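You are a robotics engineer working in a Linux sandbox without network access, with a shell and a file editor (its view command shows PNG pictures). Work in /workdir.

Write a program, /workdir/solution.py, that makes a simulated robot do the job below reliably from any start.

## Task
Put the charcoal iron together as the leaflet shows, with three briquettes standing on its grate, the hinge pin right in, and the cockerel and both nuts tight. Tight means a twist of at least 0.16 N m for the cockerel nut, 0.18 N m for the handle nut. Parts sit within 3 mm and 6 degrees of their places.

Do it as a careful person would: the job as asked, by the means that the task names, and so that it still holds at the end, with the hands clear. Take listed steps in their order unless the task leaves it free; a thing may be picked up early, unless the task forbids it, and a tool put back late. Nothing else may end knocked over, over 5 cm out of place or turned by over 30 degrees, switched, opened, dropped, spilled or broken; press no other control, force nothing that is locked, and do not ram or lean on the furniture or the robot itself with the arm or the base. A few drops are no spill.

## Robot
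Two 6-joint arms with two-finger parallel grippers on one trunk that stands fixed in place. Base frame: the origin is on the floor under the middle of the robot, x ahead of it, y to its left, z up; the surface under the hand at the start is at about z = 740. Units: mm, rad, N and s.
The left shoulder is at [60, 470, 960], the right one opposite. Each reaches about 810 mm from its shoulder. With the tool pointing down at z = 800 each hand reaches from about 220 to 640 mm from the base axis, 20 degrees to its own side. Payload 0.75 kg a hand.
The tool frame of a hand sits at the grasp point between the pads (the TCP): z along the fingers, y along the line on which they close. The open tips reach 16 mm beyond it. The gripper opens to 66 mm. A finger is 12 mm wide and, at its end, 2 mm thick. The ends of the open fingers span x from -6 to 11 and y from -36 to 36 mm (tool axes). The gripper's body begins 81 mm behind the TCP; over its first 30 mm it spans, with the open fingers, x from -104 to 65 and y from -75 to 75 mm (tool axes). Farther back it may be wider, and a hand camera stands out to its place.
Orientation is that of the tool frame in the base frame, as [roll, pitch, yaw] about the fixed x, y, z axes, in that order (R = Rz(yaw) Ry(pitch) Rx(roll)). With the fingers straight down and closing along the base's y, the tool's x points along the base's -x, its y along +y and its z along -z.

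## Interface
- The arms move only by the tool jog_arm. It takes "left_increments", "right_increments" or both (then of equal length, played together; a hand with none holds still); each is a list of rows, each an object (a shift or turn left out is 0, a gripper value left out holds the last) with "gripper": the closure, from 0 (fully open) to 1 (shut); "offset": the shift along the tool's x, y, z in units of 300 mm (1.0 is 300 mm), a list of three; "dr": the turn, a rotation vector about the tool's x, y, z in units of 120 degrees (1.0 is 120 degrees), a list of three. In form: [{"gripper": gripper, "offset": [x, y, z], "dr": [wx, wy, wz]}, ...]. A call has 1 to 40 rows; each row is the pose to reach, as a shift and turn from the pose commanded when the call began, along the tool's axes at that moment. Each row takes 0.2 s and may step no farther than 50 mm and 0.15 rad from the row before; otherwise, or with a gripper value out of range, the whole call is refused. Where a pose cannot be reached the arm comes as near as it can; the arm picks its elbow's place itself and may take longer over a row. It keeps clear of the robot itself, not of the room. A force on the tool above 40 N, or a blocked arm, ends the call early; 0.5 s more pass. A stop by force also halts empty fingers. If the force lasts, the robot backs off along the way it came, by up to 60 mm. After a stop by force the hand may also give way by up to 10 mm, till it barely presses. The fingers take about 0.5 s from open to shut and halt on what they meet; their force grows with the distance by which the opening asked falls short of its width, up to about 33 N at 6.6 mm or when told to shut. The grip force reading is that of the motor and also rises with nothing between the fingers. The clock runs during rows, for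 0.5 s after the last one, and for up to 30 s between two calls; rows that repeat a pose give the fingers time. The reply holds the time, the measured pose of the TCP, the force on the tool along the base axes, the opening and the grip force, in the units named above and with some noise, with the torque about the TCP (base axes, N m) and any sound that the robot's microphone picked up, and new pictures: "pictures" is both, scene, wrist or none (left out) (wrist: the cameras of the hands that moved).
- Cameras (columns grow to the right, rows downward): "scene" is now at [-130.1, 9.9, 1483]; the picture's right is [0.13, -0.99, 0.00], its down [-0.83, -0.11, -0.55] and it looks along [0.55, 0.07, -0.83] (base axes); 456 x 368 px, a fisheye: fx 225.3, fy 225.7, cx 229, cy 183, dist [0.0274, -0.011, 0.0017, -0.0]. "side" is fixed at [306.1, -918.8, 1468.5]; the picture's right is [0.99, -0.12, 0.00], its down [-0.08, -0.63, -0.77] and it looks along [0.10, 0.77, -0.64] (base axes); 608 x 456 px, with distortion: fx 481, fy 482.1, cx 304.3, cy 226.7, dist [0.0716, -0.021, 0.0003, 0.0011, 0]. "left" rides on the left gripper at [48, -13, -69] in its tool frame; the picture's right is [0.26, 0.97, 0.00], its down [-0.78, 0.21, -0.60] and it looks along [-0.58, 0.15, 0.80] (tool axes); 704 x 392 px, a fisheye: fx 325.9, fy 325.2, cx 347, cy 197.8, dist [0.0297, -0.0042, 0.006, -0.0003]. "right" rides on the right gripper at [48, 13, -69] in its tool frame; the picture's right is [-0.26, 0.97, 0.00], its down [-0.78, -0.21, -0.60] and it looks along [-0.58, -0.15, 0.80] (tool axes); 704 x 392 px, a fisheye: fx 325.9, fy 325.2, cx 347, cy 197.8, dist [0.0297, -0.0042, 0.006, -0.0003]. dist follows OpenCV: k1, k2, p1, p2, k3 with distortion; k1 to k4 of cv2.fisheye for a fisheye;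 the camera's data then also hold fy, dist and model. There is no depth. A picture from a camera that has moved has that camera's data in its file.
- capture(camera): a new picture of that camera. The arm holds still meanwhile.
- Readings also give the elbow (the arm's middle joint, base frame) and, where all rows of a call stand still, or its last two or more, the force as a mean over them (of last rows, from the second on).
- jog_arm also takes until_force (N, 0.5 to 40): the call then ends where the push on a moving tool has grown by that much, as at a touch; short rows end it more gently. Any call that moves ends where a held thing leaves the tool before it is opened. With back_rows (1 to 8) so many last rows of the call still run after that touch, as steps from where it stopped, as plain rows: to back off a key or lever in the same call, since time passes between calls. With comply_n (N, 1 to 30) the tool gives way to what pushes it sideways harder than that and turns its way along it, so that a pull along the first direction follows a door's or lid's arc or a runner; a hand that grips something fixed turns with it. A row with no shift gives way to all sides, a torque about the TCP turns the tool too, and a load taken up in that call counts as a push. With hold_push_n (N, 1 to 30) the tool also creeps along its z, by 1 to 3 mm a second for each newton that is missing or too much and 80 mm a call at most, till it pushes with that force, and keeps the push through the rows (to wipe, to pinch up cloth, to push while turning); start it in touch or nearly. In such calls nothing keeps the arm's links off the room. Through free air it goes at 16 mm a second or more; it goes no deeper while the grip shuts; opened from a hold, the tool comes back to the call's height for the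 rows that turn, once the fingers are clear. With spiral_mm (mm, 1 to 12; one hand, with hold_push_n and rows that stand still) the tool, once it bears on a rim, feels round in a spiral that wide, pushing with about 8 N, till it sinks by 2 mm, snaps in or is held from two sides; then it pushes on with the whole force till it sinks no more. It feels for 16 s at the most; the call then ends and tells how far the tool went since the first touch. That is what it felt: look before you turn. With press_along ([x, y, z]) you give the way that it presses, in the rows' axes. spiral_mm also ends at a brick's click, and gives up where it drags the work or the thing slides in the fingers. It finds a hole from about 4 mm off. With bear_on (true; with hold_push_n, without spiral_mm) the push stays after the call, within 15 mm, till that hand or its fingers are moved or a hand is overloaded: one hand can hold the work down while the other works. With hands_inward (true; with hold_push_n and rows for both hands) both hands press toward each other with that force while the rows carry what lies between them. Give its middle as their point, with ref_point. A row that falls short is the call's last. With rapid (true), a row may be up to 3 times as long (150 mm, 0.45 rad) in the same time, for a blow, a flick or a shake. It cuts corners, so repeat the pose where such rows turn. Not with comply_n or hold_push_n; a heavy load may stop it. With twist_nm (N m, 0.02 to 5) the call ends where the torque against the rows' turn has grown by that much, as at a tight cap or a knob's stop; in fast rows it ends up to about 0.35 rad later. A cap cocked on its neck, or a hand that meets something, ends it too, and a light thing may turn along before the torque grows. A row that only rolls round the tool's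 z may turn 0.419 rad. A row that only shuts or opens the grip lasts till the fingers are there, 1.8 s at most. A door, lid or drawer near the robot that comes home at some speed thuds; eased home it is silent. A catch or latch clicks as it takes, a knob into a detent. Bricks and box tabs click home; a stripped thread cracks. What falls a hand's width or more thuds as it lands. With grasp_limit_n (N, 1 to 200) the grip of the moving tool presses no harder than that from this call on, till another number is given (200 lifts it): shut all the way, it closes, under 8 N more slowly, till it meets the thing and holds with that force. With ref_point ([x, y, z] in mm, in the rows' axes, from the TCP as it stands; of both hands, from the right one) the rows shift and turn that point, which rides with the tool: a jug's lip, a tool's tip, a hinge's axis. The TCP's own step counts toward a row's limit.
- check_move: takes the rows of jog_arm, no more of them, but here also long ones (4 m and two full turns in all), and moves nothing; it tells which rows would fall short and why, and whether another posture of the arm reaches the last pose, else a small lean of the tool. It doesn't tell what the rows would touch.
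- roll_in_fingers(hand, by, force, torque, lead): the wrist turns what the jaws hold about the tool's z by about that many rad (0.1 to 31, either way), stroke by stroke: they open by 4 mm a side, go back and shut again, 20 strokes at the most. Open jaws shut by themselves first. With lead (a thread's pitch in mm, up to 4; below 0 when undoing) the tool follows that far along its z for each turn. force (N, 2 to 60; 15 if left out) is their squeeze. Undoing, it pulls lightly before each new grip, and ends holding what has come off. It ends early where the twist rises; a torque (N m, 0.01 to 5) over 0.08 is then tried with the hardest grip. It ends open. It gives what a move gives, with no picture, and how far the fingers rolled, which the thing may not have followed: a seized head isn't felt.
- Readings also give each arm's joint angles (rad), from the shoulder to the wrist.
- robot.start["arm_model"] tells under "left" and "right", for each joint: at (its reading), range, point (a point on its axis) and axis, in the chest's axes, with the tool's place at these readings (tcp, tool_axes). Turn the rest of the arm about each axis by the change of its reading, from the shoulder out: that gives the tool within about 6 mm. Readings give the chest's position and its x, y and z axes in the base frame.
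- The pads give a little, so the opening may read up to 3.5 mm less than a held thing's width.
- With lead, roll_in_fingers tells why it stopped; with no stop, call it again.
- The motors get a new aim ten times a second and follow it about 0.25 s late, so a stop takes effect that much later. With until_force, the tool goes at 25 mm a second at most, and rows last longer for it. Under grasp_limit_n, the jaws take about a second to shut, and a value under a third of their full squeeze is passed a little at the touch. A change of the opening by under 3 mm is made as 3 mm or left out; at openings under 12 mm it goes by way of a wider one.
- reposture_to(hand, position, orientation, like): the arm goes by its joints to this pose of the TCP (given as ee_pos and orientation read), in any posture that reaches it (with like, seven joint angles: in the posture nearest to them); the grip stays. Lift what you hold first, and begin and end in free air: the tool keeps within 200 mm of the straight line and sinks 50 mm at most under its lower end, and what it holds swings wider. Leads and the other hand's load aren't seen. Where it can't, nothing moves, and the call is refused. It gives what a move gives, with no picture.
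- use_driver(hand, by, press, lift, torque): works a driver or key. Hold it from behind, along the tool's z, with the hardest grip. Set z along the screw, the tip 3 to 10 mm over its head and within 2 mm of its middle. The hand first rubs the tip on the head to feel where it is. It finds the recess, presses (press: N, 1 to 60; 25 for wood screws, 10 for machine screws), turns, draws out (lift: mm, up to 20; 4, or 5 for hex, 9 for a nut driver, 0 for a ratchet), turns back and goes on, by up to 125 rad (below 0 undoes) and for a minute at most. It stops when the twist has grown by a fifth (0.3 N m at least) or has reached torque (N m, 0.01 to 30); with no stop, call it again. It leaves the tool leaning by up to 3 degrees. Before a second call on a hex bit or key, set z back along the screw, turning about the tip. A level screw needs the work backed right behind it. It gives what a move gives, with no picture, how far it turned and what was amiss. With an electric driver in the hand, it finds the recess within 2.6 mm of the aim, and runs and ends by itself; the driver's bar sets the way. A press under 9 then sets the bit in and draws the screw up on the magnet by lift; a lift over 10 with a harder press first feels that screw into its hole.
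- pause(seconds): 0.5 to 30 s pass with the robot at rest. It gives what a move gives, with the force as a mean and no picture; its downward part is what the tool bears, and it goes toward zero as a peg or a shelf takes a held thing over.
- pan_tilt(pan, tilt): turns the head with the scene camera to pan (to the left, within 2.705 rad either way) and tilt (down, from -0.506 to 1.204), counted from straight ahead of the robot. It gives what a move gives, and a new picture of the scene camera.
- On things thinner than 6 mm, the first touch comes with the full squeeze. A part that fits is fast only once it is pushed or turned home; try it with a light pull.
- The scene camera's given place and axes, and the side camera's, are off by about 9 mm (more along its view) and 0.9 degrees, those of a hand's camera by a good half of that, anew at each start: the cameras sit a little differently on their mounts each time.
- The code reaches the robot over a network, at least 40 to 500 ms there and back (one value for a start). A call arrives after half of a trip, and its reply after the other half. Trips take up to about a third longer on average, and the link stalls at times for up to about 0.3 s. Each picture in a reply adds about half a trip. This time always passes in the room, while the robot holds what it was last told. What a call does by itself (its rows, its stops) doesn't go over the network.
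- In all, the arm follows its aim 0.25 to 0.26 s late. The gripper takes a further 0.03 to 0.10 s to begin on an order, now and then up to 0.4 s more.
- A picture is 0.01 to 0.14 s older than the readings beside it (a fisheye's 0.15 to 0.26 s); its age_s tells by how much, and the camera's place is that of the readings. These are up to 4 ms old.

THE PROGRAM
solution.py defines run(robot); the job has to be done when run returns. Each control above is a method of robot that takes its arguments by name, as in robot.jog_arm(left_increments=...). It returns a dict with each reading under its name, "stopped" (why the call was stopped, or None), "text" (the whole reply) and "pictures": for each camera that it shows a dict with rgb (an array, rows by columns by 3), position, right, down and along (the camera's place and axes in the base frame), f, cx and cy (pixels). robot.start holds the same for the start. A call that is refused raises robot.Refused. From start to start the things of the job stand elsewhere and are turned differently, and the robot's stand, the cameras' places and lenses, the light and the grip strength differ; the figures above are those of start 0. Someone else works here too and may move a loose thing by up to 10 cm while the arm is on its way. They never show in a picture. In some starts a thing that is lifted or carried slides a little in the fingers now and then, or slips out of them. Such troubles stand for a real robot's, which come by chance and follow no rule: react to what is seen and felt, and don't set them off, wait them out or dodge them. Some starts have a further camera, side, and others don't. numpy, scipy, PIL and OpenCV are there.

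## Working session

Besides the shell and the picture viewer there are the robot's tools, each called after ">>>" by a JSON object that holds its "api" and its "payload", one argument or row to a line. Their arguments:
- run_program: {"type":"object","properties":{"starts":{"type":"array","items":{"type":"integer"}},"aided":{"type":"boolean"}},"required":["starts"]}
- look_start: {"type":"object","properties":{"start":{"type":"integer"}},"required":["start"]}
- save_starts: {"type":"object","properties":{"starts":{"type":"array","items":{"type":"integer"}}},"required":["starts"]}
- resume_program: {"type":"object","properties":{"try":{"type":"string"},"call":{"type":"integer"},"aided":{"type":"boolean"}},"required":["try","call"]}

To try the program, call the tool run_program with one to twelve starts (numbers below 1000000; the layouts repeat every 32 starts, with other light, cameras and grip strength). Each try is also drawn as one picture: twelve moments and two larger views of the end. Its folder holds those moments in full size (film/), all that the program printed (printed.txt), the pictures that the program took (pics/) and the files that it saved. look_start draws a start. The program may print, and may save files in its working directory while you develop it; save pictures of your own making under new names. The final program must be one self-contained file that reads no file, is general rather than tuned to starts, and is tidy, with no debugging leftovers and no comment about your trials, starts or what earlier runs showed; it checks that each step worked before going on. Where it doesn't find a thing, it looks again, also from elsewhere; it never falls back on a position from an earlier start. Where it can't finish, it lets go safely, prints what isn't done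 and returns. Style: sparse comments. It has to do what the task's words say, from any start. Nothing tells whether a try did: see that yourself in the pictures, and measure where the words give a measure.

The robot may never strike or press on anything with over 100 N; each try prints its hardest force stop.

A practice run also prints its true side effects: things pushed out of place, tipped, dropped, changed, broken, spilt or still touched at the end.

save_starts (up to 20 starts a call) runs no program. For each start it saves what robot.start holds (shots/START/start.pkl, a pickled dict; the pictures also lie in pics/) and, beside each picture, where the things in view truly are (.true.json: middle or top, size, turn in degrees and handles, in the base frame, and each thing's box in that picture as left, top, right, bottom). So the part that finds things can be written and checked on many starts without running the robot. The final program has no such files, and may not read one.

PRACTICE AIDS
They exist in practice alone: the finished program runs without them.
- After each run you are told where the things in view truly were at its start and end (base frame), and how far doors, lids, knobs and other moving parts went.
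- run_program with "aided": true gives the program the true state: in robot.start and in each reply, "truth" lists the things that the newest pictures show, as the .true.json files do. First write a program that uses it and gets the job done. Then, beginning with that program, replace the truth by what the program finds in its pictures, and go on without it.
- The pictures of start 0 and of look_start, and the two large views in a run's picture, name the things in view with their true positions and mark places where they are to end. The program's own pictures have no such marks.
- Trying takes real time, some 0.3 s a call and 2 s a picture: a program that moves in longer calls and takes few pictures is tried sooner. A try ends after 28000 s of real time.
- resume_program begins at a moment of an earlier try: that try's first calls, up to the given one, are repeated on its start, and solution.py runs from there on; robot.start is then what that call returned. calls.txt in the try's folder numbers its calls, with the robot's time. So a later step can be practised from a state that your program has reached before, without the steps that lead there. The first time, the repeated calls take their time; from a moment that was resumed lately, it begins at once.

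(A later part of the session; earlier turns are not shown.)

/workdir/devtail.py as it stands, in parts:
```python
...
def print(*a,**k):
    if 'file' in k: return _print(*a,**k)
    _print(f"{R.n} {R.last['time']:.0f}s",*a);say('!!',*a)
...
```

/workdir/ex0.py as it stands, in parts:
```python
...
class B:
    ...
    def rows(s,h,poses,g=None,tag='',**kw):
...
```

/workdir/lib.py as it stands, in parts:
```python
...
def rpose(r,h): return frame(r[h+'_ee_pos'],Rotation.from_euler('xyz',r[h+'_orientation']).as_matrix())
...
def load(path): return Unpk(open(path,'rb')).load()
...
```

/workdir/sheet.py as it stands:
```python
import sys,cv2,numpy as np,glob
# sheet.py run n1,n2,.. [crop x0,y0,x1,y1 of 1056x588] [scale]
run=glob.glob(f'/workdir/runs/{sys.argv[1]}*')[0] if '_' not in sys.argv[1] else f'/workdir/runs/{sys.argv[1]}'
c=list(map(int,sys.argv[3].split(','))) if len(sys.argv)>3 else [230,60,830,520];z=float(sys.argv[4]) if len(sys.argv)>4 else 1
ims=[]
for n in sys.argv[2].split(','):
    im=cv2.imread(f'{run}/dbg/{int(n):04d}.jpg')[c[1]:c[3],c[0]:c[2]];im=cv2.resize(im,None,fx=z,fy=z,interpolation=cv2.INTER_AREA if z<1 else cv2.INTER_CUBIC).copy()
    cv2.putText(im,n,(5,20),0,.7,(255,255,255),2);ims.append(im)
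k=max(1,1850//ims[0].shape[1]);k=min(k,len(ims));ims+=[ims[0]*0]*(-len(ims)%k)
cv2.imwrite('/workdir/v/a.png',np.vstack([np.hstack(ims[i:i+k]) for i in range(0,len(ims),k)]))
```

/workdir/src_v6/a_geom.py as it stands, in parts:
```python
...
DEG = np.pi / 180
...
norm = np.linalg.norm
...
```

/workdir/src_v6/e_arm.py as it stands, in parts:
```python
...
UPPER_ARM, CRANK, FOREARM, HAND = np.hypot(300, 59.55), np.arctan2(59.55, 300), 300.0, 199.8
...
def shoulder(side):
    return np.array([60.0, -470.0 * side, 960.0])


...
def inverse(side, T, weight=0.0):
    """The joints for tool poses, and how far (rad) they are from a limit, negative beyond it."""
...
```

```bash
cd /workdir && for r in 151 140 143 132; do echo "=== $r"; grep -E 'watch|approach' runs/029_start$r/trace.txt | cut -c1-110; done; python3 - <<'E'
import pickle
L=pickle.load(open('/workdir/runs/029_start132/log.pkl','rb'))
for l in L:
    s=l['reply'].get('stopped')
    if s and 'torque' not in s: print(l['n'],l['reply']['time'],s)
E
```

```text
=== 151
117 374s approach r gap17.0 F[-5. -8.  3.] [0.6 1.1 1.4]
142 435s approach l gap51.5 F[ 1. -1. -1.] [0.  0.  0.2]
168 493s approach l gap32.2 F[ 0. -0.  2.] [-0.2 -0.3 -0.1]
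207 585s approach l gap32.2 F[ 0. -2.  2.] [-0.1  0.  -0.1]
229 632s approach l gap32.0 F[ 0. -0.  2.] [-0.4 -0.4 -0.4]
256 702s watch [ 1.1  0.9 -4.2] [ 0.3 -0.4  0.3]
256 702s watch [ 0.8  1.1 -4.8] [ 0.3 -0.6  0.3]
260 715s approach l gap17.8 F[ 4. -7. -8.] [ 0.3 -1.1  1.2]
355 955s watch [ 0.5 -0.7  0.9] [ 0.   0.2 -0. ]
355 955s watch [0.8 0.7 1.3] [-0.8  0.7 -0. ]
359 965s approach r gap14.5 F[10.  4. -3.] [ 0.3 -0.1  0.2]
431 1145s watch [-1.5 -0.3 -1.7] [ 0.1  0.2 -0. ]
431 1145s watch [-1.5 -0.3 -1.7] [0.1 0.2 0. ]
435 1158s approach r gap7.5 F[2. 5. 2.] [0.9 0.5 4. ]
542 1359s approach r gap14.8 F[-2. -1.  1.] [ 0.4 -0.5  1.3]
563 1410s approach r gap14.0 F[1. 1. 3.] [-0.3 -0.4  0.8]
590 1483s approach r gap53.2 F[2. 2. 1.] [0.1 0.1 0.9]
610 1525s approach r gap14.0 F[1. 1. 2.] [-0.3  0.1 -0.2]
632 1570s approach r gap14.5 F[2. 2. 2.] [-0.3  1.   0.4]
658 1629s approach r gap21.8 F[1. 2. 3.] [ 0.7 -0.5 -0.4]
700 1728s approach r gap24.8 F[1. 1. 2.] [-0.7 -0.1 -0.6]
768 1884s approach r gap23.8 F[2. 2. 4.] [-0.2  0.   0. ]
=== 140
87 270s approach r gap17.0 F[-6. -6.  2.] [-0.9  1.5  0.8]
116 351s approach l gap51.8 F[ 0.  0. -1.] [-0.1  0.6 -0.2]
156 432s approach l gap32.2 F[ 0. -1.  3.] [0.1 0.2 0.9]
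197 529s approach l gap32.2 F[ 1. -0.  3.] [ 0.8 -0.  -0.5]
236 614s approach l gap32.2 F[ 1. -1.  3.] [-0.6 -0.5 -0.6]
265 684s watch [ 0.7  0.7 -3.5] [ 0.2 -0.2  0. ]
265 684s watch [ 0.9  1.1 -2.7] [ 0.2 -0.3 -0.1]
269 696s approach l gap17.7 F[ 2. -3. -3.] [ 0.4 -1.   0.8]
396 979s watch [-1.2 -1.5  0.8] [0.3 0.  0.1]
396 979s watch [-0.7  1.4  1.1] [-1.7  0.2  0.1]
400 991s approach r gap14.5 F[16. 10. -1.] [-0.4  1.3 -2.2]
475 1167s watch [ 1.   0.8 -2.2] [ 0.1 -0.5 -0.2]
475 1167s watch [ 1.2  1.3 -2.1] [ 0.2 -0.5 -0.2]
479 1176s approach l gap7.6 F[ 4. -6. -3.] [ 0.7 -0.2 -1.8]
491 1204s watch [ 1.6  1.8 -3.8] [ 0.3 -0.7 -0.4]
491 1204s watch [ 1.6  2.2 -4.2] [ 0.4 -0.5 -0.5]
495 1212s approach l gap7.6 F[-3.  4.  0.] [0.7 1.2 0.4]
614 1458s approach r gap14.7 F[-1. -1.  1.] [-1.   2.   2.8]
646 1566s approach r gap14.0 F[2. 1. 3.] [-0.9  0.6  0.7]
660 1604s watch [-0.9  0.1  1.2] [0.1 0.  0. ]
660 1604s watch [-1.7 -1.1  5. ] [ 0.5 -0.2 -0.2]
664 1616s approach r gap14.0 F[0. 0. 1.] [-1.6 -0.5 -1.7]
694 1688s approach r gap13.8 F[0. 2. 3.] [0.1 0.5 0. ]
738 1836s approach r gap14.0 F[-4. -5. -1.] [-0.1 -1.2  0.8]
=== 143
53 200s approach r gap16.9 F[-5. -6.  2.] [-0.9  0.9  0.6]
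80 264s approach l gap51.7 F[-1.  0. -1.] [ 0.2 -0.5  0.8]
106 318s approach l gap32.2 F[0. 0. 2.] [-0.4  0.8 -1.7]
149 414s approach l gap32.2 F[-2.  1.  2.] [-0.  -0.4  0.9]
170 458s approach l gap32.2 F[1. 0. 2.] [ 0.   0.5 -0.1]
201 526s approach l gap17.6 F[ 2. -2. -4.] [-0.  -0.5  0.9]
273 692s watch [-0.5 -1.2  0.2] [0.1 0.  0. ]
273 692s watch [-0.2 -0.3  0.4] [-0.4  0.4  0. ]
276 698s approach r gap14.6 F[11.  9. -3.] [ 0.5 -0.3 -0. ]
332 841s watch [ 1.7  1.5 -1.9] [ 0.1 -0.4  0.1]
332 841s watch [ 1.5  1.5 -2. ] [ 0.1 -0.1  0.1]
336 851s approach l gap7.6 F[-0.  1.  1.] [-0.3 -0.7  0.9]
437 1044s approach r gap14.4 F[1. 2. 4.] [-0.   0.5 -1.3]
459 1093s approach r gap14.8 F[ 7. 14.  1.] [-1.   0.6 -0.5]
485 1166s approach r gap53.3 F[1. 2. 2.] [ 0.7 -0.1  0.3]
523 1246s approach r gap14.8 F[-1. -4. -0.] [-0.6  0.7  2.7]
548 1303s approach r gap14.2 F[ 4. 10. -0.] [-0.1  0.3 -2.4]
579 1383s approach l gap21.8 F[-0. -0.  1.] [ 0.7 -0.2  0.1]
603 1433s approach r gap23.8 F[0. 2. 2.] [-0.9 -0.2 -1.1]
692 1638s approach l gap24.8 F[ 0. -0.  3.] [0.5 0.1 0. ]
=== 132
117 387s approach r gap17.2 F[-1. -4.  2.] [-2.1  0.5 -0.3]
142 449s approach l gap51.7 F[ 0. -0. -1.] [ 0.1  0.2 -0.8]
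168 509s approach l gap32.2 F[ 1. -1.  3.] [0.6 0.2 0.5]
204 590s approach l gap32.2 F[-1.  1.  2.] [ 0.  -0.9  0.4]
225 638s approach l gap32.2 F[ 1. -0.  2.] [-1.1  0.2 -0.3]
251 706s watch [ 1.3 -0.5 -2.4] [ 0.1 -0.6 -0.1]
251 706s watch [ 1.4 -0.7 -2.6] [ 0.1 -0.5  0. ]
255 718s approach l gap17.8 F[ 8. -9. -7.] [-0.7 -0.9 -0. ]
277 794s watch [ 1.8 -0.1 -3.1] [ 0.2 -0.3  0.1]
277 794s watch [ 1.8 -0.1 -3.1] [ 0.2 -0.3  0.1]
281 807s approach l gap17.8 F[-0.  1. -3.] [ 1.  -0.1 -0.3]
358 1016s watch [ 0.1 -2.3  0.6] [-0.1  0.1 -0.1]
358 1016s watch [ 0.3 -1.3  1. ] [-0.7  0.1 -0. ]
362 1029s approach r gap14.6 F[10. 11. -2.] [-0.8 -0.6  0.2]
419 1184s watch [-0.7  1.3 -2.1] [0.2 0.4 0.1]
419 1184s watch [-0.7  1.3 -2.1] [0.2 0.4 0.1]
423 1197s approach r gap7.6 F[ -5. -12.  -2.] [ 0.5 -0.  -1.4]
552 1519s approach r gap14.4 F[1. 2. 2.] [ 0.4 -0.8 -0.7]
573 1571s approach r gap14.8 F[2. 3. 3.] [-0.6  0.4  1.9]
598 1637s approach r gap53.4 F[ 1. -0.  1.] [ 0.  -0.2 -0.1]
619 1684s approach r gap14.8 F[2. 1. 3.] [ 0.1 -0.4  0.2]
641 1733s approach r gap14.5 F[1. 1. 3.] [-0.  -0.1 -0.6]
668 1799s approach l gap22.4 F[  4. -11.   1.] [-0.3  0.9 -2.4]
692 1855s approach r gap24.4 F[1. 0. 3.] [ 0.2  0.2 -0.1]
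763 2028s approach r gap23.9 F[1. 2. 2.] [ 0.5 -0.5 -0.5]
437 1227.3 stopped in row 1 (right hand): the force on the tool passed its limit at 40 N (the readings are from after the stop); the commanded pose is now the measured one
```

```bash
cd /workdir && cat > calls.py <<'E'
# python3 calls.py RUN a b
exec(open('/workdir/lib.py').read())
L=pickle.load(open(f'/workdir/runs/{sys.argv[1]}/log.pkl','rb'));a,b=map(int,sys.argv[2:4])
np.set_printoptions(precision=1)
for l in L:
    if a<=l['n']<=b:
        kw=l['kw'];r=l['reply'];h='left' if 'left_increments' in kw or kw.get('hand')=='left' else 'right';rows=kw.get(h+'_increments',[])
        T=rpose(r,h);q=inverse(1 if h=='right' else -1,T)[0]/DEG
        last=rows[-1] if rows else {}
        print(l['n'],f"{r['time']:.0f}",l['name'][:3],h[0],len(rows),np.array(last.get('offset',[0,0,0]))*300,np.array(last.get('dr',[0,0,0]))*120,'g%.0f'%(66*(1-last['gripper'])) if 'gripper' in last else '','->',T[:3,3],'q',q[3:],'gap',r[h+'_finger_gap'],'F',np.round(r[h+'_wrist_force']),r[h+'_ft_torque'][2],(r['stopped'] or '')[:50])
E
python3 calls.py 029_start151 435 462; echo; python3 calls.py 029_start132 423 450; awk '$1>=450 && $1<=475' runs/029_start151/trace.txt | cut -c1-170;  awk '$1>=439 && $1<=462' runs/029_start132/trace.txt | cut -c1-170
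```

```text
435 1158 jog r 3 [-4.   2.7  9.3] [-0.6 -0.9  0. ]  -> [330.2  16.4 875.7] q [   1.    74.5 -148.6] gap 7.5 F [2. 5. 2.] 0.0 
436 1160 jog r 4 [0.8 2.1 6. ] [-0.   0.   0.2]  -> [331.3  17.3 873.3] q [   1.    73.9 -148.3] gap 7.5 F [3. 6. 9.] 0.05 
437 1161 jog r 3 [ 2.6 -1.6 -2.3] [ 0.3  0.5 -0.2]  -> [331.3  17.3 873.3] q [   1.    73.9 -148.3] gap 7.5 F [-5. -8.  1.] -0.01 
438 1162 jog r 3 [-1.2  0.8  2.5] [-0.2 -0.3  0. ]  -> [331.4  17.4 873.3] q [   1.    73.9 -148.3] gap 7.5 F [1. 2. 9.] 0.01 
439 1167 jog r 22 [ 2.2 -1.5  0.4] [ -7.    0.2 130. ]  -> [330.   16.5 872.5] q [  1.4  86.3 -19. ] gap 7.5 F [-12. -21.   6.] 0.04 
440 1172 jog r 22 [  1.1   0.6 -13.7] [ -8.3  -1.  129.9]  -> [330.4  18.1 873.2] q [  5.9  77.4 108.7] gap 7.5 F [ 7. 11.  2.] 0.01 
441 1175 jog r 8 [ 0.1 -0.7  0.3] [-2.   0.1 35.5]  -> [330.8  18.1 873. ] q [  4.6  74.  145.3] gap 7.5 F [ 3.  6. -4.] 0.0 
442 1176 jog r 5 [  2.6   2.7 -12.2] [-0.1  0.6 -2.4]  -> [329.3  17.5 873. ] q [  4.6  74.4 143.4] gap 7.5 F [ -1.   0. -16.] -0.05 
443 1178 jog r 4 [-7.5 -2.7 26.4] [ 1.3 -1.9  0.2]  -> [329.5  17.8 872.7] q [  4.7  74.1 142.9] gap 7.5 F [ 2.  6. 10.] 0.01 
444 1179 jog r 1 [0 0 0] [0 0 0] g15 -> [332.6  15.2 869.2] q [  4.9  74.  142.9] gap 14.5 F [-4. -8.  0.] -0.04 
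445 1180 jog r 3 [  9.1  -0.8 -49. ] [-1.4  1.8 -0.5]  -> [332.4  16.3 900.3] q [  4.4  78.3 143.4] gap 14.5 F [ 0.  1. -5.] -0.05 
446 1183 jog r 8 [0. 0. 0.] [  -0.   -0. -180.]  -> [332.8  16.8 904.3] q [  4.5  78.8 -36.7] gap 14.5 F [ 1.  0. -2.] 0.0 
447 1184 jog r 4 [ 6.1  0.8 47. ] [-1.   4.7 -1.2]  -> [334.   19.2 898.6] q [  2.5  80.3 -37.1] gap 15.5 F [-11. -20.  22.] 0.02 
448 1185 jog r 1 [0 0 0] [0 0 0] g0 -> [328.5  22.6 886.6] q [  2.5  79.7 -37. ] gap 0.0 F [-3. -5. 15.] 0.02 
449 1187 jog r 1 [0 0 0] [0 0 0] g17 -> [324.8  24.6 885.9] q [  2.6  79.9 -36.7] gap 16.2 F [-4. -4. 13.] -0.04 
450 1189 jog r 6 [ -2.2  -1.1 -47.4] [ 0.9 -1.5 -0. ]  -> [332.5  17.6 899.8] q [  2.8  83.2 -37.3] gap 17.0 F [ 1.  1. -4.] -0.03 
451 1190 jog r 3 [ 1.5  2.3 17.3] [-0.9  1.5  0. ]  -> [333.1  17.3 900.8] q [  2.6  83.3 -36.9] gap 17.0 F [-5. -9. -1.] 0.05 
452 1193 jog r 8 [ -2.1  -3.  -75.5] [-0.2 -1.   4. ] g66 -> [335.7  18.5 975. ] q [  2.9  98.1 -32.8] gap 66.0 F [-2. -2. -0.] 0.01 
453 1195 jog r 7 [ 3.  -0.7 79.3] [-0.3  0.6  1. ] g17 -> [336.1  20.3 901.7] q [  3.3  84.  -32.5] gap 16.5 F [1. 2. 2.] 0.02 
454 1197 jog r 4 [ 0.9 -0.8 17.2] [ 0.3 -0.3  0.2] g17 -> [336.   20.1 883.7] q [  3.4  80.4 -32.6] gap 16.5 F [1. 2. 2.] 0.02 
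455 1199 jog r 4 [ 0.6 -0.6  8.2] [ 0.2 -0.1  0.1]  -> [336.5  20.9 875.8] q [  3.3  78.5 -32.6] gap 16.5 F [1. 2. 3.] -0.01 
456 1200 jog r 3 [ 0.6 -0.1  4.2] [-0.   0.1  0.1]  -> [336.4  20.1 871.7] q [  3.3  77.9 -32.7] gap 16.5 F [1. 3. 3.] 0.0 
457 1201 jog r 1 [0 0 0] [0 0 0] g0 -> [336.1  20.1 871.4] q [  3.3  77.8 -32.6] gap 7.5 F [3. 5. 7.] -0.03 
458 1202 jog r 1 [0 0 0] [0 0 0] g15 -> [336.2  19.7 869.8] q [  3.1  77.9 -32.5] gap 14.5 F [ 0. -1.  2.] -0.04 
459 1203 jog r 2 [-2.8 -0.8 -3.9] [ 0.2  0.6 -0.4]  -> [337.   20.  871.1] q [  2.8  79.8 -32.3] gap 14.5 F [ -8. -11.  -1.] 0.0 
460 1204 jog r 1 [0 0 0] [0 0 0] g0 -> [336.3  20.1 871.2] q [  2.8  79.9 -32.3] gap 7.2 F [ -7. -12.  -1.] -0.04 
461 1207 jog r 11 [0. 0. 0.] [  0.    0.  177.9]  -> [336.3  22.7 870.4] q [  2.6  79.9 145.3] gap 7.2 F [-1. -2.  0.] 0.05 
462 1208 jog r 1 [0 0 0] [0 0 0] g15 -> [336.9  22.  869.1] q [  2.5  79.7 145.8] gap 15.2 F [4. 6. 2.] 0.02 

423 1197 jog r 3 [-1.1  0.4 16.1] [-0.9 -0.9 -0.1]  -> [285.1  46.9 876.3] q [  -3.7   77.9 -146.7] gap 7.6 F [ -5. -12.  -2.] 0.02 
424 1199 jog r 4 [-3.   1.1 10.2] [-0.3 -0.4 -0.1]  -> [285.4  47.  870.4] q [  -3.7   76.6 -146.6] gap 7.6 F [2. 3. 6.] 0.0 
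425 1200 jog r 3 [ 2.4 -3.3 -2.3] [ 0.5  0.7 -0.1]  -> [285.5  47.3 870.3] q [  -3.8   76.9 -146.6] gap 7.6 F [ -6. -12.   1.] 0.01 
426 1202 jog r 3 [-3.7  1.9  6.6] [-0.4 -0.7 -0.1]  -> [286.   47.7 869.3] q [  -3.9   76.6 -146.6] gap 7.6 F [ 1.  4. 10.] 0.01 
427 1203 jog r 3 [-0.2 -0.1  2.5] [ 0. -0. -0.]  -> [286.1  47.8 869.3] q [  -3.9   76.4 -146.6] gap 7.6 F [ 2.  4. 13.] 0.0 
428 1208 jog r 22 [ 7.8 -2.4 -3.7] [ -6.4  -0.5 130.6]  -> [287.2  49.  868.6] q [ -2.8  89.8 -17.2] gap 7.6 F [-10. -24.   8.] 0.04 
429 1214 jog r 22 [  5.   -1.7 -12.7] [ -7.9  -1.5 129.7]  -> [287.   48.3 867.7] q [  0.9  78.5 111. ] gap 7.6 F [ 5. 13.  3.] 0.02 
430 1216 jog r 8 [ 0.7 -1.8 -0. ] [-1.9 -0.  35.4]  -> [286.8  48.3 867.7] q [ -0.2  75.3 147.1] gap 7.6 F [ 6. 12. -1.] 0.03 
431 1218 jog r 6 [  2.    3.4 -14.9] [-0.3  0.3 -2.3]  -> [281.3  45.3 868.1] q [ -0.3  76.8 145.2] gap 7.6 F [ -5.  -7. -17.] -0.03 
432 1220 jog r 4 [-5.9 -4.4 26.9] [ 1.3 -1.9 -0. ]  -> [281.6  45.6 868. ] q [ -0.3  77.1 145.1] gap 7.6 F [-5. -6.  8.] -0.01 
433 1221 jog r 1 [0 0 0] [0 0 0] g15 -> [284.9  45.7 867.6] q [ -0.4  76.4 145.1] gap 14.8 F [-1.  0.  3.] -0.02 
434 1222 jog r 3 [  5.3   4.2 -49.7] [-1.3  1.9  0.5]  -> [287.7  45.7 896.8] q [ -0.4  80.6 145. ] gap 14.6 F [-0.  0. -3.] 0.0 
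435 1224 jog r 8 [0. 0. 0.] [  -0.   -0. -180.]  -> [289.7  47.9 901.8] q [ -0.5  80.6 -34.3] gap 14.6 F [ 5. 13.  1.] -0.02 
436 1226 jog r 4 [ 0.8  4.8 45.9] [-1.1  4.4 -1.5]  -> [290.7  48.1 894.6] q [ -1.9  82.9 -35.2] gap 16.3 F [ -9. -25.  23.] 0.04 
437 1227 jog r 1 [0 0 0] [0 0 0] g0 -> [285.9  52.3 881.5] q [ -2.3  81.9 -35.1] gap 0.0 F [-1. -3. -4.] 0.01 stopped in row 1 (right hand): the force on the to
438 1228 jog r 1 [0 0 0] [0 0 0] g17 -> [288.5  51.4 881.6] q [ -2.1  81.8 -35.1] gap 16.6 F [ 1. -0. -3.] 0.01 
439 1230 jog r 6 [  0.1  -4.1 -47.8] [ 1.1 -1.5  0.7]  -> [284.9  50.3 918.5] q [ -1.8  87.3 -35. ] gap 17.0 F [-1.  0. -4.] 0.03 
440 1232 jog r 3 [ 3.4  3.3 22. ] [-1.3  1.9 -0.1]  -> [285.5  50.4 917.2] q [ -2.   87.2 -35. ] gap 17.0 F [ 0. -1.  2.] -0.01 
441 1238 jog r 22 [ 58.4 -48.9 -93.3] [ -0.9 -24.9 -57.8] g66 -> [341.6   2.3 997.5] q [  22.1   90.  -108.8] gap 65.6 F [10. 12.  3.] 0.08 
442 1240 jog r 7 [31.3 19.3 88.8] [-1.7 -0.6  0.2] g66 -> [342.1   2.8 917.8] q [  22.9   77.1 -114.8] gap 65.6 F [2. 2. 3.] 0.12 
443 1246 jog r 22 [-98.9 -16.  -89.1] [15.4 -7.1 72. ] g66 -> [ 283.7   18.5 1022.6] q [ 23.   65.2 -34.1] gap 65.6 F [ 6. 10.  3.] 0.07 
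444 1251 jog r 22 [77.8 31.8 90.6] [  0.5 -10.7  60.7] g66 -> [233.   -1.  925.1] q [36.4 27.  12.5] gap 65.6 F [0. 0. 2.] -0.02 
445 1257 jog r 22 [ -62.9 -280.2 -409.7] [36.3 24.9 20.4]  -> [ 398.3 -439.8 1086.6] q [ -0.8 112.1  -1.3] gap 65.6 F [-0.  0. -5.] -0.02 
446 1262 jog l 21 [  14.2 -372.2  178. ] [ 6.6 22.9 14.1] g66 -> [316.3  59.2 932. ] q [ 31.3 107.8  31.6] gap 65.8 F [-7.  8. -2.] -0.08 
447 1269 jog l 21 [ 94.4 -24.4  12.5] [-44.5  -6.7  50. ] g66 -> [234.6  62.4 975.3] q [ -5.2 110.   -9.7] gap 65.8 F [ 1. -6. -1.] -0.01 
448 1274 jog l 15 [ -7.3 147.9 102.2] [ 0.5  0.3 39.4] g66 -> [374.1 123.  892.6] q [-10.7  95.9 -64.4] gap 65.8 F [ 1. -1.  3.] 0.01 
449 1280 jog l 22 [ 280.8 -105.7  -60.4] [ 20.3 -14.6 -88.7]  -> [ 420.6  376.7 1049.9] q [  1.  109.  -10.3] gap 65.8 F [ 8. -2.  1.] -0.01 
450 1282 jog l 8 [ 45.7  35.2 -18.7] [  4.8  -1.  -19.7]  -> [ 400.5  426.8 1080.4] q [  3.8 112.    1.8] gap 65.8 F [ 4. -1.  0.] -0.02 
450 1189s !! Trying again: the cockerel was not gripped well
450 1189s == CK 7 cpu135
451 1190s look r cockerel:0.49/1.00[-1.3  0.3  1.7][-0.   1.  -1.4]
451 1190s seated cockerel[341.  15. 850.] [ 0.9 -0.1  1.8] [ 0.1 -0.9 -1.3] score0.49 n521 share1.00
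452 1193s look r cockerel:0.52/1.00[ 1.   0.3 -1.4][ 0.6 -1.9 -2.9]
453 1195s look r cockerel:0.49/1.00[-0.1 -0.1  0.1][ 0.2 -1.4 -0.3]
454 1197s look r cockerel:0.46/0.96[ 0.1  0.1 -0.7][ 0.4  0.3 -0. ]
456 1200s reached r gap16.5 F[1. 3. 3.] [ 0.1  0.2 -0.2]
457 1201s close r gap7.5 F[3. 5. 7.] w7
460 1204s close r gap7.2 F[ -7. -12.  -1.] w7
461 1207s stroke r gap7.2 F[-1. -2.  0.] 148.0 [ 0.1 -2.2  0.6] [-0.19, 0.01, 0.05] False [0. 0. 0.]
466 1215s close r gap7.5 F[1. 1. 7.] w7
467 1218s stroke r gap7.5 F[ 5.  8. 10.] 148.0 [ 0.4 -1.   0.3] [-0.36, 0.07, 0.02] False [-0.   0.8  0. ]
472 1224s close r gap7.5 F[ -7. -12.   2.] w7
473 1227s stroke r gap7.5 F[5. 9. 7.] 148.0 [-0.1 -0.7  1.3] [-0.4, 0.08, 0.09] False [-0.1  1.1  0. ]
439 1230s !! Trying again: the cockerel was not gripped well
439 1230s == CK 7 cpu131
440 1232s look r cockerel:-
440 1232s seated cockerel[286.  50. 848.] [0. 0. 0.] [0. 0. 0.] score0.12 n432 share0.95
442 1240s look r cockerel:-
442 1240s seated cockerel[285.  50. 848.] [0. 0. 0.] [0. 0. 0.] score0.37 n375 share1.00
444 1251s look r cockerel:-
444 1251s seated cockerel[285.  50. 848.] [0. 0. 0.] [0. 0. 0.] score0.33 n400 share1.00
444 1251s lost cockerel[285.  50. 848.]
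446 1262s identify missing ['cockerel']
447 1269s identify missing ['cockerel']
448 1274s identify missing ['cockerel']
451 1288s identify missing ['cockerel']
453 1296s identify missing ['cockerel']
456 1311s identify missing ['cockerel']
459 1324s look r cockerel:0.52/1.00[ 0.5 -0.7 -0.3][-0.7  0.4  9.9]
460 1327s look r cockerel:-
461 1329s look r cockerel:0.39/0.94[-2.4  0.9  2.8][ 0.7  0.5 -0.3]
```

```bash
cd /workdir && python3 sheet.py 029_start132 415,419,440,442,444,460 0,0,1056,588 .6
```

```text
(no output)
```

View /workdir/v/a.png

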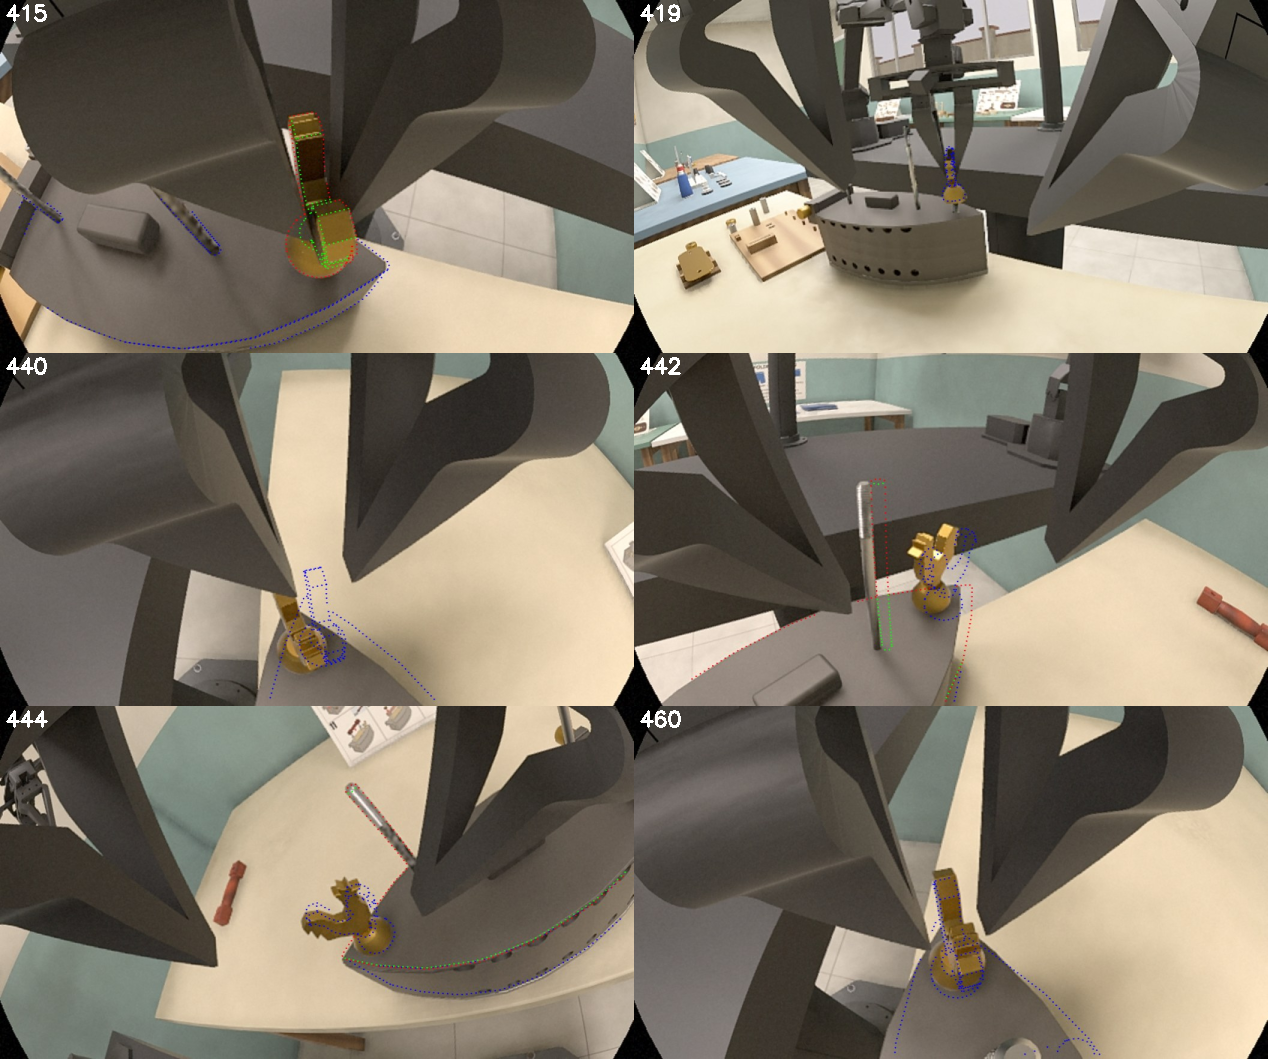

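```bash
cd /workdir && grep -h 'pulled' runs/02[0-9]_*/trace.txt | cut -c1-90 | awk '{print $NF, $(NF-1), $(NF-2)}' | sort -n | tr '\n' ';'; echo; python3 - <<'E'
exec(open('lib.py').read())
import re
D=[]
for run in sorted(glob.glob('runs/02[789]_*')):
    if not os.path.exists(run+'/log.pkl'): continue
    L={l['n']:l for l in pickle.load(open(run+'/log.pkl','rb'))}
    for line in open(run+'/trace.txt'):
        w=line.split()
        if len(w)>3 and w[2] in('approach','reached') and int(w[0]) in L:
            h='left' if w[3]=='l' else 'right';T=rpose(L[int(w[0])]['reply'],h);d=norm(T[:3,3]-T[:3,2]*HAND-shoulder(1 if h=='right' else -1))
            m=np.array(re.findall(r'\[([^\]]*)\]',line)[1].split(),float);D.append((w[2]=='approach',d,norm(m[:2]),abs(m[2])))
D=np.array(D)
for k in (1,0):
  for a,b in((0,400),(400,460),(460,500),(500,530),(530,560),(560,620)):
    s=D[(D[:,0]==k)&(D[:,1]>a)&(D[:,1]<=b)]
    if len(s): print(k,a,b,len(s),'lat',np.percentile(s[:,2],[50,90,100]),'z',np.percentile(s[:,3],[50,90,100]))
E
python3 calls.py 029_start140 611 617
```

```text
0.0 6.1 False;0.1 5.3 False;0.1 5.5 False;0.1 6.7 False;0.2 5.1 False;0.2 5.8 False;0.2 6.4 False;0.3 4.9 False;0.3 6.1 False;0.4 5.3 False;0.4 6.7 False;0.7 5.7 False;0.7 6.9 False;1.0 4.6 False;1.0 6.0 False;1.3 5.7 False;
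1 0 400 3 lat [1.25 1.44 1.49] z [0.6  1.24 1.4 ]
1 400 460 11 lat [0.89 1.75 2.16] z [0.8 1.7 2.3]
1 460 500 28 lat [0.5  1.14 1.68] z [0.6  1.21 2.9 ]
1 500 530 49 lat [0.73 1.23 2.24] z [0.5 2.7 6.3]
1 530 560 26 lat [0.71 1.04 3.61] z [0.8 3.  4. ]
1 560 620 8 lat [0.72 1.22 1.36] z [1.85 2.85 3.9 ]
0 0 400 56 lat [0.69 1.46 2.31] z [0.5  1.15 2.  ]
0 400 460 19 lat [0.71 1.23 1.58] z [0.3 1.  1.6]
0 460 500 16 lat [0.7  1.71 2.02] z [0.45 1.35 1.8 ]
0 500 530 39 lat [0.61 1.32 2.28] z [0.7 1.4 1.7]
0 530 560 29 lat [0.85 1.48 2.7 ] z [0.6  1.52 2.2 ]
0 560 620 26 lat [0.77 1.4  1.61] z [0.5  1.45 2.  ]
611 1453 jog r 7 [-1.8  4.6 -0.5] [-0.3  0.6 -7.8]  -> [ 355.4 -100.5  962.9] q [ -8.5  82.3 -87.4] gap 14.7 F [ 3.  4. -2.] -0.03 
612 1455 jog r 5 [ 0.5 -0.5 24.4] [-1.   0.   0.8]  -> [ 356.3 -101.2  953. ] q [ -8.7  79.9 -86.9] gap 14.7 F [1. 0. 2.] 0.01 
613 1457 jog r 4 [-0.9  0.3  7. ] [-0.  -0.4  0.3]  -> [ 356.6 -101.7  944.8] q [ -8.4  78.8 -86.6] gap 14.7 F [-2. -4.  1.] 0.01 
614 1458 jog r 4 [0.5 0.  3.8] [0.1 0.2 0.1]  -> [ 358.2 -104.4  938.6] q [ -8.6  77.4 -86.4] gap 14.7 F [-1. -1.  1.] -0.01 
615 1460 jog r 4 [-3.7  0.   6.6] [ 0.  -0.1 -0.1]  -> [ 359.7 -102.2  937.4] q [ -8.7  76.7 -86.3] gap 14.7 F [ 4.  3. 11.] -0.03 
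616 1462 jog r 5 [-3.4  0.2 29.1] [-0.   0.2  0.3]  -> [ 362.5 -107.2  906.7] q [ -9.2  71.7 -85.6] gap 13.8 F [2. 0. 4.] -0.01 
617 1463 jog r 5 [-4.1  0.2 29.1] [-0.1  0.1  0.3]  -> [ 361.9 -108.3  877.2] q [ -9.4  67.2 -84.1] gap 13.8 F [1. 1. 4.] -0.09 
```

```bash
cd /workdir && for r in 151 140 143 132; do echo "=== $r"; awk '/== CK 5/{f=1} /== CK 6/{f=0} f' runs/029_start$r/trace.txt | grep -E 'slide|felt|bear|seated|approach|!!' | cut -d' ' -f1,3- | cut -c1-100; done; python3 sheet.py 029_start140 436,440,442,448,450,452 0,0,1056,588 .5; awk '$1>=447 && $1<=466' runs/029_start140/trace.txt | cut -c1-150
```

```text
=== 151
260 approach l gap17.8 F[ 4. -7. -8.] [ 0.3 -1.1  1.2]
261 slide l gap17.8 F[ 1.  0. -2.] 15.5 [-0.7  1.  -0.8] 0.8
262 slide l gap17.8 F[-6. 10. -4.] 12.6 [-0.8  0.1 -0.3] 0.3
263 slide l gap17.8 F[-2.  3. -3.] 9.8 [-0.1 -1.   1.6] -1.6
264 slide l gap17.8 F[ 1. -2. -3.] 6.9 [-0.5 -0.4  1.1] -1.1
265 slide l gap17.8 F[  8. -11.  -9.] 4.0 [ 0.4 -0.   1.7] -1.7
267 bear l gap17.8 F[-0. -0.  7.] -0.1 [-0.   0.6 -3.4]
271 seated lid[350.  97. 870.] [-0.2  0.1  0.3] [ 0.2  0.2 -0.2] score0.81 n702 share0.39
=== 140
269 approach l gap17.7 F[ 2. -3. -3.] [ 0.4 -1.   0.8]
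270 slide l gap17.7 F[ 1. -1. -3.] 15.5 [ 0.  -0.4 -0.7] 0.7
271 slide l gap17.7 F[-5.  7. -6.] 12.6 [-0.5 -1.5 -0.7] 0.7
272 slide l gap17.7 F[ 1. -2. -3.] 9.8 [-0.  -2.2  0.8] -0.9
273 slide l gap17.7 F[ 1. -1. -3.] 6.9 [ 0.7 -1.8 -0.2] 0.2
274 slide l gap17.7 F[  8. -12.  -9.] 4.0 [ 0.6 -1.7  0.7] -0.8
276 bear l gap17.7 F[-6.  8.  1.] 1.0 [ 0.2 -0.7 -4.5]
280 seated lid[369.  92. 870.] [-0.1  0.3  0.7] [ 0.3  0.1 -0.3] score0.82 n725 share0.44
=== 143
201 approach l gap17.6 F[ 2. -2. -4.] [-0.  -0.5  0.9]
202 slide l gap17.6 F[-0.  1. -3.] 15.5 [ 0.4 -1.2  1.9] -1.9
203 slide l gap17.6 F[-7.  8. -4.] 12.6 [-0.8 -1.1  0.3] -0.3
204 slide l gap17.6 F[-4.  5. -4.] 9.8 [ 0.1 -2.3  1.9] -1.9
205 slide l gap17.6 F[ 0. -0. -3.] 6.9 [-1.  -1.6  1.1] -1.1
206 slide l gap17.6 F[ 8. -8. -8.] 4.0 [-0.7 -1.2  1.3] -1.3
208 bear l gap17.6 F[ 2. -0. 11.] 0.6 [-1.2 -0.6 -4.1]
212 seated lid[412. 159. 870.] [-0.1 -0.3  0.6] [ 0.3 -0.1 -0.1] score0.69 n706 share0.41
=== 132
255 approach l gap17.8 F[ 8. -9. -7.] [-0.7 -0.9 -0. ]
256 slide l gap17.8 F[-0. -0. -1.] 15.5 [-1.3  0.6 -2.8] 2.8
257 slide l gap17.8 F[-6. 10.  0.] 12.6 [-1.3 -1.1 -2.5] 2.5
258 slide l gap17.8 F[-3.  5.  9.] 9.8 [-1.4 -1.5 -5.3] 5.3
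259 felt l gap17.8 F[ 2. -3. -3.] 9.8 [-1.3 -1.6 -5. ] 5.3
260 felt l gap17.8 F[ 6. -7. -5.] 9.8 [-1.2 -2.  -1. ] 1.3
261 slide l gap17.8 F[-4.  7.  5.] 6.9 [-1.3 -1.7 -4. ] 4.0
262 felt l gap17.8 F[ 5. -6. -3.] 6.9 [-1.3 -1.7 -4.2] 4.2
263 felt l gap17.8 F[ 5. -7. -3.] 6.9 [-1.4 -1.6 -4.1] 4.1
264 slide l gap17.8 F[ 4. -4. -0.] 4.0 [-1.5 -0.8 -6.9] 6.9
265 felt l gap17.8 F[ 5. -6. -3.] 4.0 [-1.4 -1.1 -5. ] 6.9
266 felt l gap17.8 F[ 0. -1. -5.] 4.0 [-1.4 -1.1 -4.9] 6.8
267 !! Trying again: the lid stuck 11 mm from its seat
281 approach l gap17.8 F[-0.  1. -3.] [ 1.  -0.1 -0.3]
282 slide l gap17.8 F[ 1. -1. -1.] 15.5 [ 0.4  1.  -2. ] 2.0
283 slide l gap17.8 F[-5.  8. -6.] 12.6 [ 0.4 -0.2  0.4] -0.4
284 slide l gap17.8 F[-4.  8. -3.] 9.8 [ 0.3 -0.7 -0.2] 0.2
285 slide l gap17.8 F[ 0. -0. -3.] 6.9 [-0.1 -1.   0. ] -0.0
286 slide l gap17.8 F[  7. -11.  -7.] 4.0 [ 0.8 -0.2  1.1] -1.1
288 bear l gap17.8 F[-1.  2.  5.] -0.2 [ 0.8  0.5 -3.3]
292 seated lid[341.  88. 870.] [-0.   0.5  0.4] [ 0.3 -0.   0.1] score0.85 n709 share0.42
447 1096s !! Trying again: the cockerel did not come down on the table
447 1096s == CK 7 cpu127
447 1096s plan cockerel[520. 120. 812.] r56@[520. 120.] r55@[340. 150.] l0@[340. 150.] l0@[347.  51.]
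448 1102s look r cockerel:0.47/0.95[-1.8 -1.4 -0.1][-2.6  2.9 -1.2]
452 1108s bear r gap35.9 F[1. 3. 3.] -0.1 [-1.9 -1.  -3.4]
455 1113s look r cockerel:0.43/0.48[-4.2  2.2 -0.6][  0.4   1.1 -20.5]
455 1113s == CK 7 cpu129
455 1113s plan cockerel[342. 155. 767.] l0@[342. 155.] l0@[347.  50.]
459 1129s look l cockerel:0.58/1.00[-1.2  0.3  2.9][0.2 2.3 3.9]
460 1132s look l cockerel:0.57/1.00[-0.8 -0.1  1.8][0.3 1.  0.4]
461 1133s look l cockerel:0.57/0.94[-0.6  0.1  0.1][-0.   1.3  0.6]
463 1136s reached l gap17.0 F[-4.  3.  2.] [-0.8  0.2 -0.4]
464 1137s close l gap7.6 F[-3.  3.  3.] w7
465 1140s look l cockerel:0.52/0.68[0.8 0.5 3. ][ 0.3  1.5 -0.2]
465 1140s == CK 7 cpu130
465 1140s plan cockerel[341. 153. 821.] l2@[341. 153.] l1@[347.  50.]
466 1143s look l lid:0.62/0.24[-1.  -0.8  1.6][ 0.1  0.4 -0.2] cockerel:0.47/0.69[0.4 0.4 2.6][ 0.1  1.  -0.3][ WARN:0@0.017] global loadsave.cpp:275 findDecoder imread_('/workdir/runs/029_start140/dbg/0450.jpg'): can't open/read file: check file path/integrity
Traceback (most recent call last):
  File "/workdir/sheet.py", line 7, in <module>
    im=cv2.imread(f'{run}/dbg/{int(n):04d}.jpg')[c[1]:c[3],c[0]:c[2]];im=cv2.resize(im,None,fx=z,fy=z,interpolation=cv2.INTER_AREA if z<1 else cv2.INTER_CUBIC).copy()
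       ~~~~~~~~~~~~~~~~~~~~~~~~~~~~~~~~~~~~~~~~~^^^^^^^^^^^^^^^^^^^^^
TypeError: 'NoneType' object is not subscriptable
```

View /workdir/v/a.png

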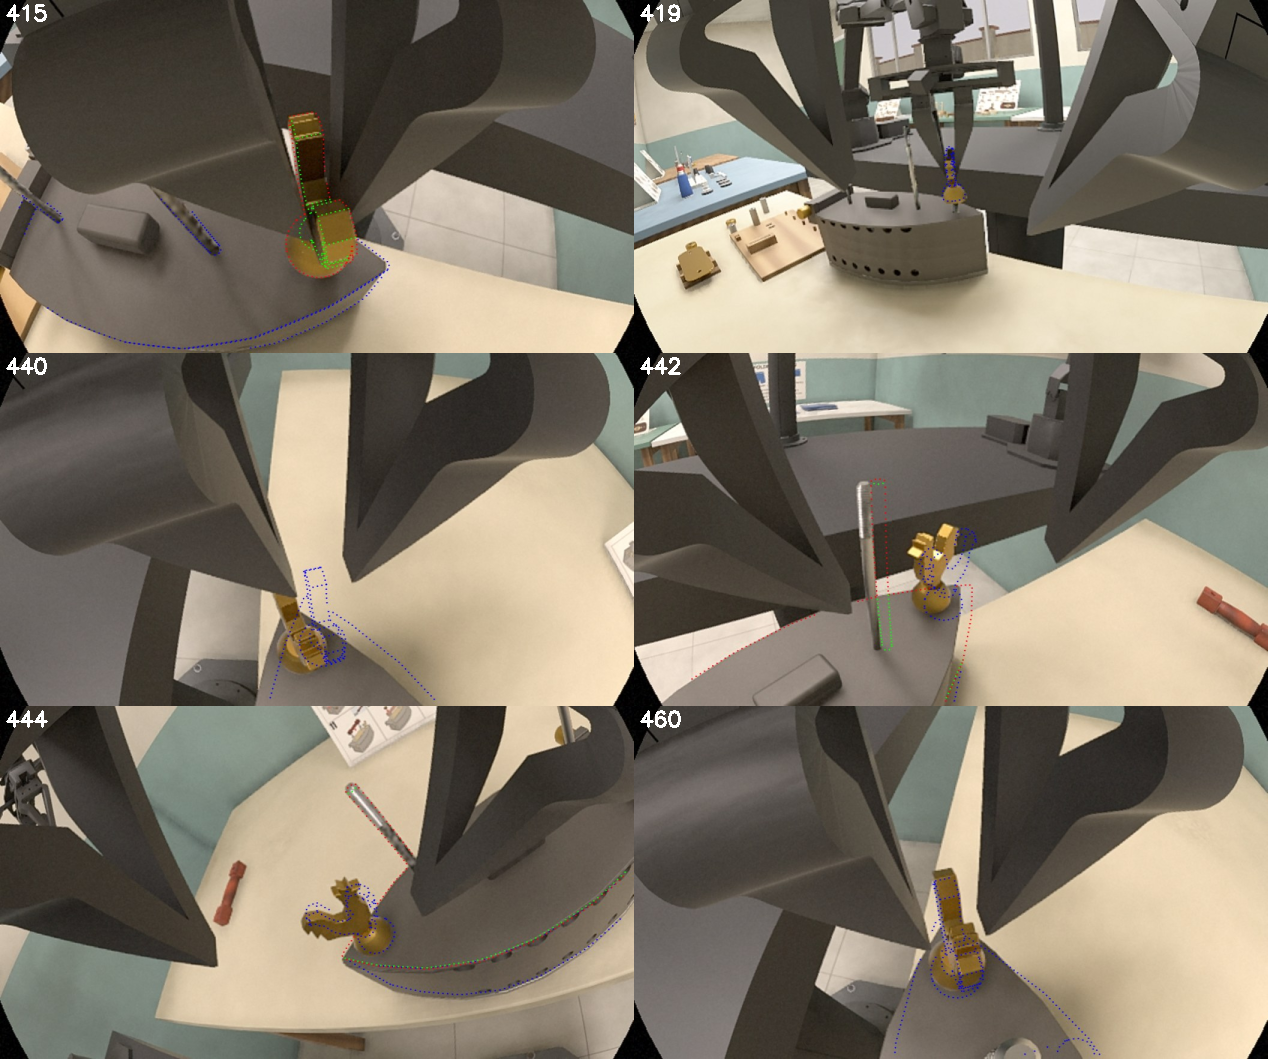

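```bash
cd /workdir && python3 sheet.py 029_start140 436,440,442,448 0,0,1056,588 .5; python3 calls.py 029_start140 441 453; python3 - <<'E'
import pickle
L=pickle.load(open('/workdir/runs/029_start140/log.pkl','rb'))
for l in L:
    if l['n'] in (444,445): print(l['reply']['text'][:700],'\n')
E
```

```text
441 1083 jog r 22 [-294.5   62.9 -269.9] [  9.  -60.8  -7.2]  -> [ 534.9 -132.4  843.1] q [ 11.8  45.2 -40.5] gap 35.9 F [-8. -6.  1.] 0.03 
442 1088 jog r 21 [-186.1  106.7   92.1] [  0.1 -38.1   9. ]  -> [527.2 100.6 820.7] q [ 61.   11.4 -65. ] gap 35.9 F [-5. -4.  5.] 0.19 
443 1090 jog r 4 [17.4  3.4 14.5] [ 2.   4.5 -3.3]  -> [528.6 105.1 798.9] q [ 27.   13.9 -34.1] gap 35.9 F [-10.  -8.   4.] -0.09 
444 1091 jog r 3 [6.4 0.7 5.1] [ 0.1 -0.3 -0.1]  -> [529.8 106.9 797.1] q [ 29.   13.3 -36.1] gap 35.9 F [-9. -7.  6.] 0.11 
445 1093 jog r 4 [5.1 0.2 3.3] [0. 0. 0.]  -> [532.  109.8 800.7] q [ 29.   13.1 -36.1] gap 35.9 F [-9. -7.  8.] 0.09 
446 1094 jog r 3 [9.2 0.9 2.1] [-0.1  0.8  0.2]  -> [533.3 109.3 801.3] q [ 27.6  12.8 -34.6] gap 35.9 F [-1. -2.  6.] 0.06 
447 1096 jog r 8 [-65.6  -3.3 -39.2] [-0.1 -1.8 -0.3]  -> [526.7 106.4 829.7] q [ 22.8  15.8 -29.6] gap 35.9 F [11. 11. -8.] -0.05 
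448 1102 jog r 24 [ 63.8 179.3 -46.1] [24.8  6.8 16.8]  -> [338.4 135.  812.2] q [-61.6  43.8  84.6] gap 35.9 F [ -3. -10.   2.] -0.12 
449 1104 jog r 5 [14.5  0.4 15.2] [ 0.7 -1.4 -1.1]  -> [343.7 136.  792.4] q [-65.3  43.2  87.7] gap 35.9 F [ -3. -12.   2.] -0.07 
450 1106 jog r 3 [ 8.1 -0.2  5. ] [ 0.5 -0.  -0.3]  -> [344.8 135.  783. ] q [-66.7  43.3  88.9] gap 35.9 F [ -3. -10.   2.] 0.08 
451 1107 jog r 4 [4.8 1.5 3.5] [-0.3 -0.   0. ]  -> [344.9 135.3 777.7] q [-66.7  43.6  88.9] gap 35.9 F [ -2. -10.   3.] -0.21 
452 1108 jog r 3 [ 8.2 -2.   2.5] [ 0.3  0.7 -0.4]  -> [344.7 136.6 777.5] q [-67.4  43.3  89.7] gap 35.9 F [1. 3. 3.] -0.17 
453 1109 jog r 2 [-23.2   2.1 -11.9] [-0.8 -1.4  1. ]  -> [344.3 136.6 777.8] q [-66.8  43.3  88.7] gap 35.9 F [ 0. -1. -3.] 0.11 
time: 1091.2
left_ee_pos: [394.9, 439.3, 1085.0]
left_orientation: [3.11, -0.295, 3.131]
left_wrist_force: [-0.9, -0.2, 0.1]
left_mean force: [0.65, -0.21, -0.21]
left_ft_torque: [0.0, 0.01, -0.06]
left_finger_gap: 65.8
left_gripper_force: 0.1
left_joint angles: [0.096, 0.122, 0.0, 1.363, -0.009, 1.953, 0.077]
left_elbow: [154.9, 461.1, 1249.9]
right_ee_pos: [529.8, 106.9, 797.1]
right_orientation: [-3.049, 0.985, -2.039]
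right_wrist_force: [-9.1, -7.0, 5.9]
right_mean force: [-8.62, -7.05, 5.81]
right_ft_torque: [-0.15, 0.08, 0.11]
right_finger_gap: 35.9
right_gripper_force: 30.0
right_joint angles: [0.859, 1.182, 0.0, 0.771, 0.492, 0.236, -0.616]
right_elbow: [256.1, -243.0, 1018.9]
right  

time: 1092.6
left_ee_pos: [394.8, 439.3, 1085.0]
left_orientation: [3.11, -0.295, 3.131]
left_wrist_force: [-0.2, -0.6, -0.1]
left_mean force: [0.56, -0.34, -0.3]
left_ft_torque: [-0.02, -0.01, -0.03]
left_finger_gap: 65.8
left_gripper_force: 0.0
left_joint angles: [0.096, 0.122, 0.0, 1.363, -0.009, 1.953, 0.077]
left_elbow: [154.9, 461.1, 1249.9]
right_ee_pos: [532.0, 109.8, 800.7]
right_orientation: [-3.04, 1.0, -2.032]
right_wrist_force: [-9.2, -7.2, 8.1]
right_mean force: [-9.51, -7.37, 7.33]
right_ft_torque: [-0.1, 0.12, 0.09]
right_finger_gap: 35.9
right_gripper_force: 29.8
right_joint angles: [0.859, 1.189, 0.0, 0.75, 0.501, 0.232, -0.627]
right_elbow: [257.1, -243.2, 1017.1]
right jo 
```

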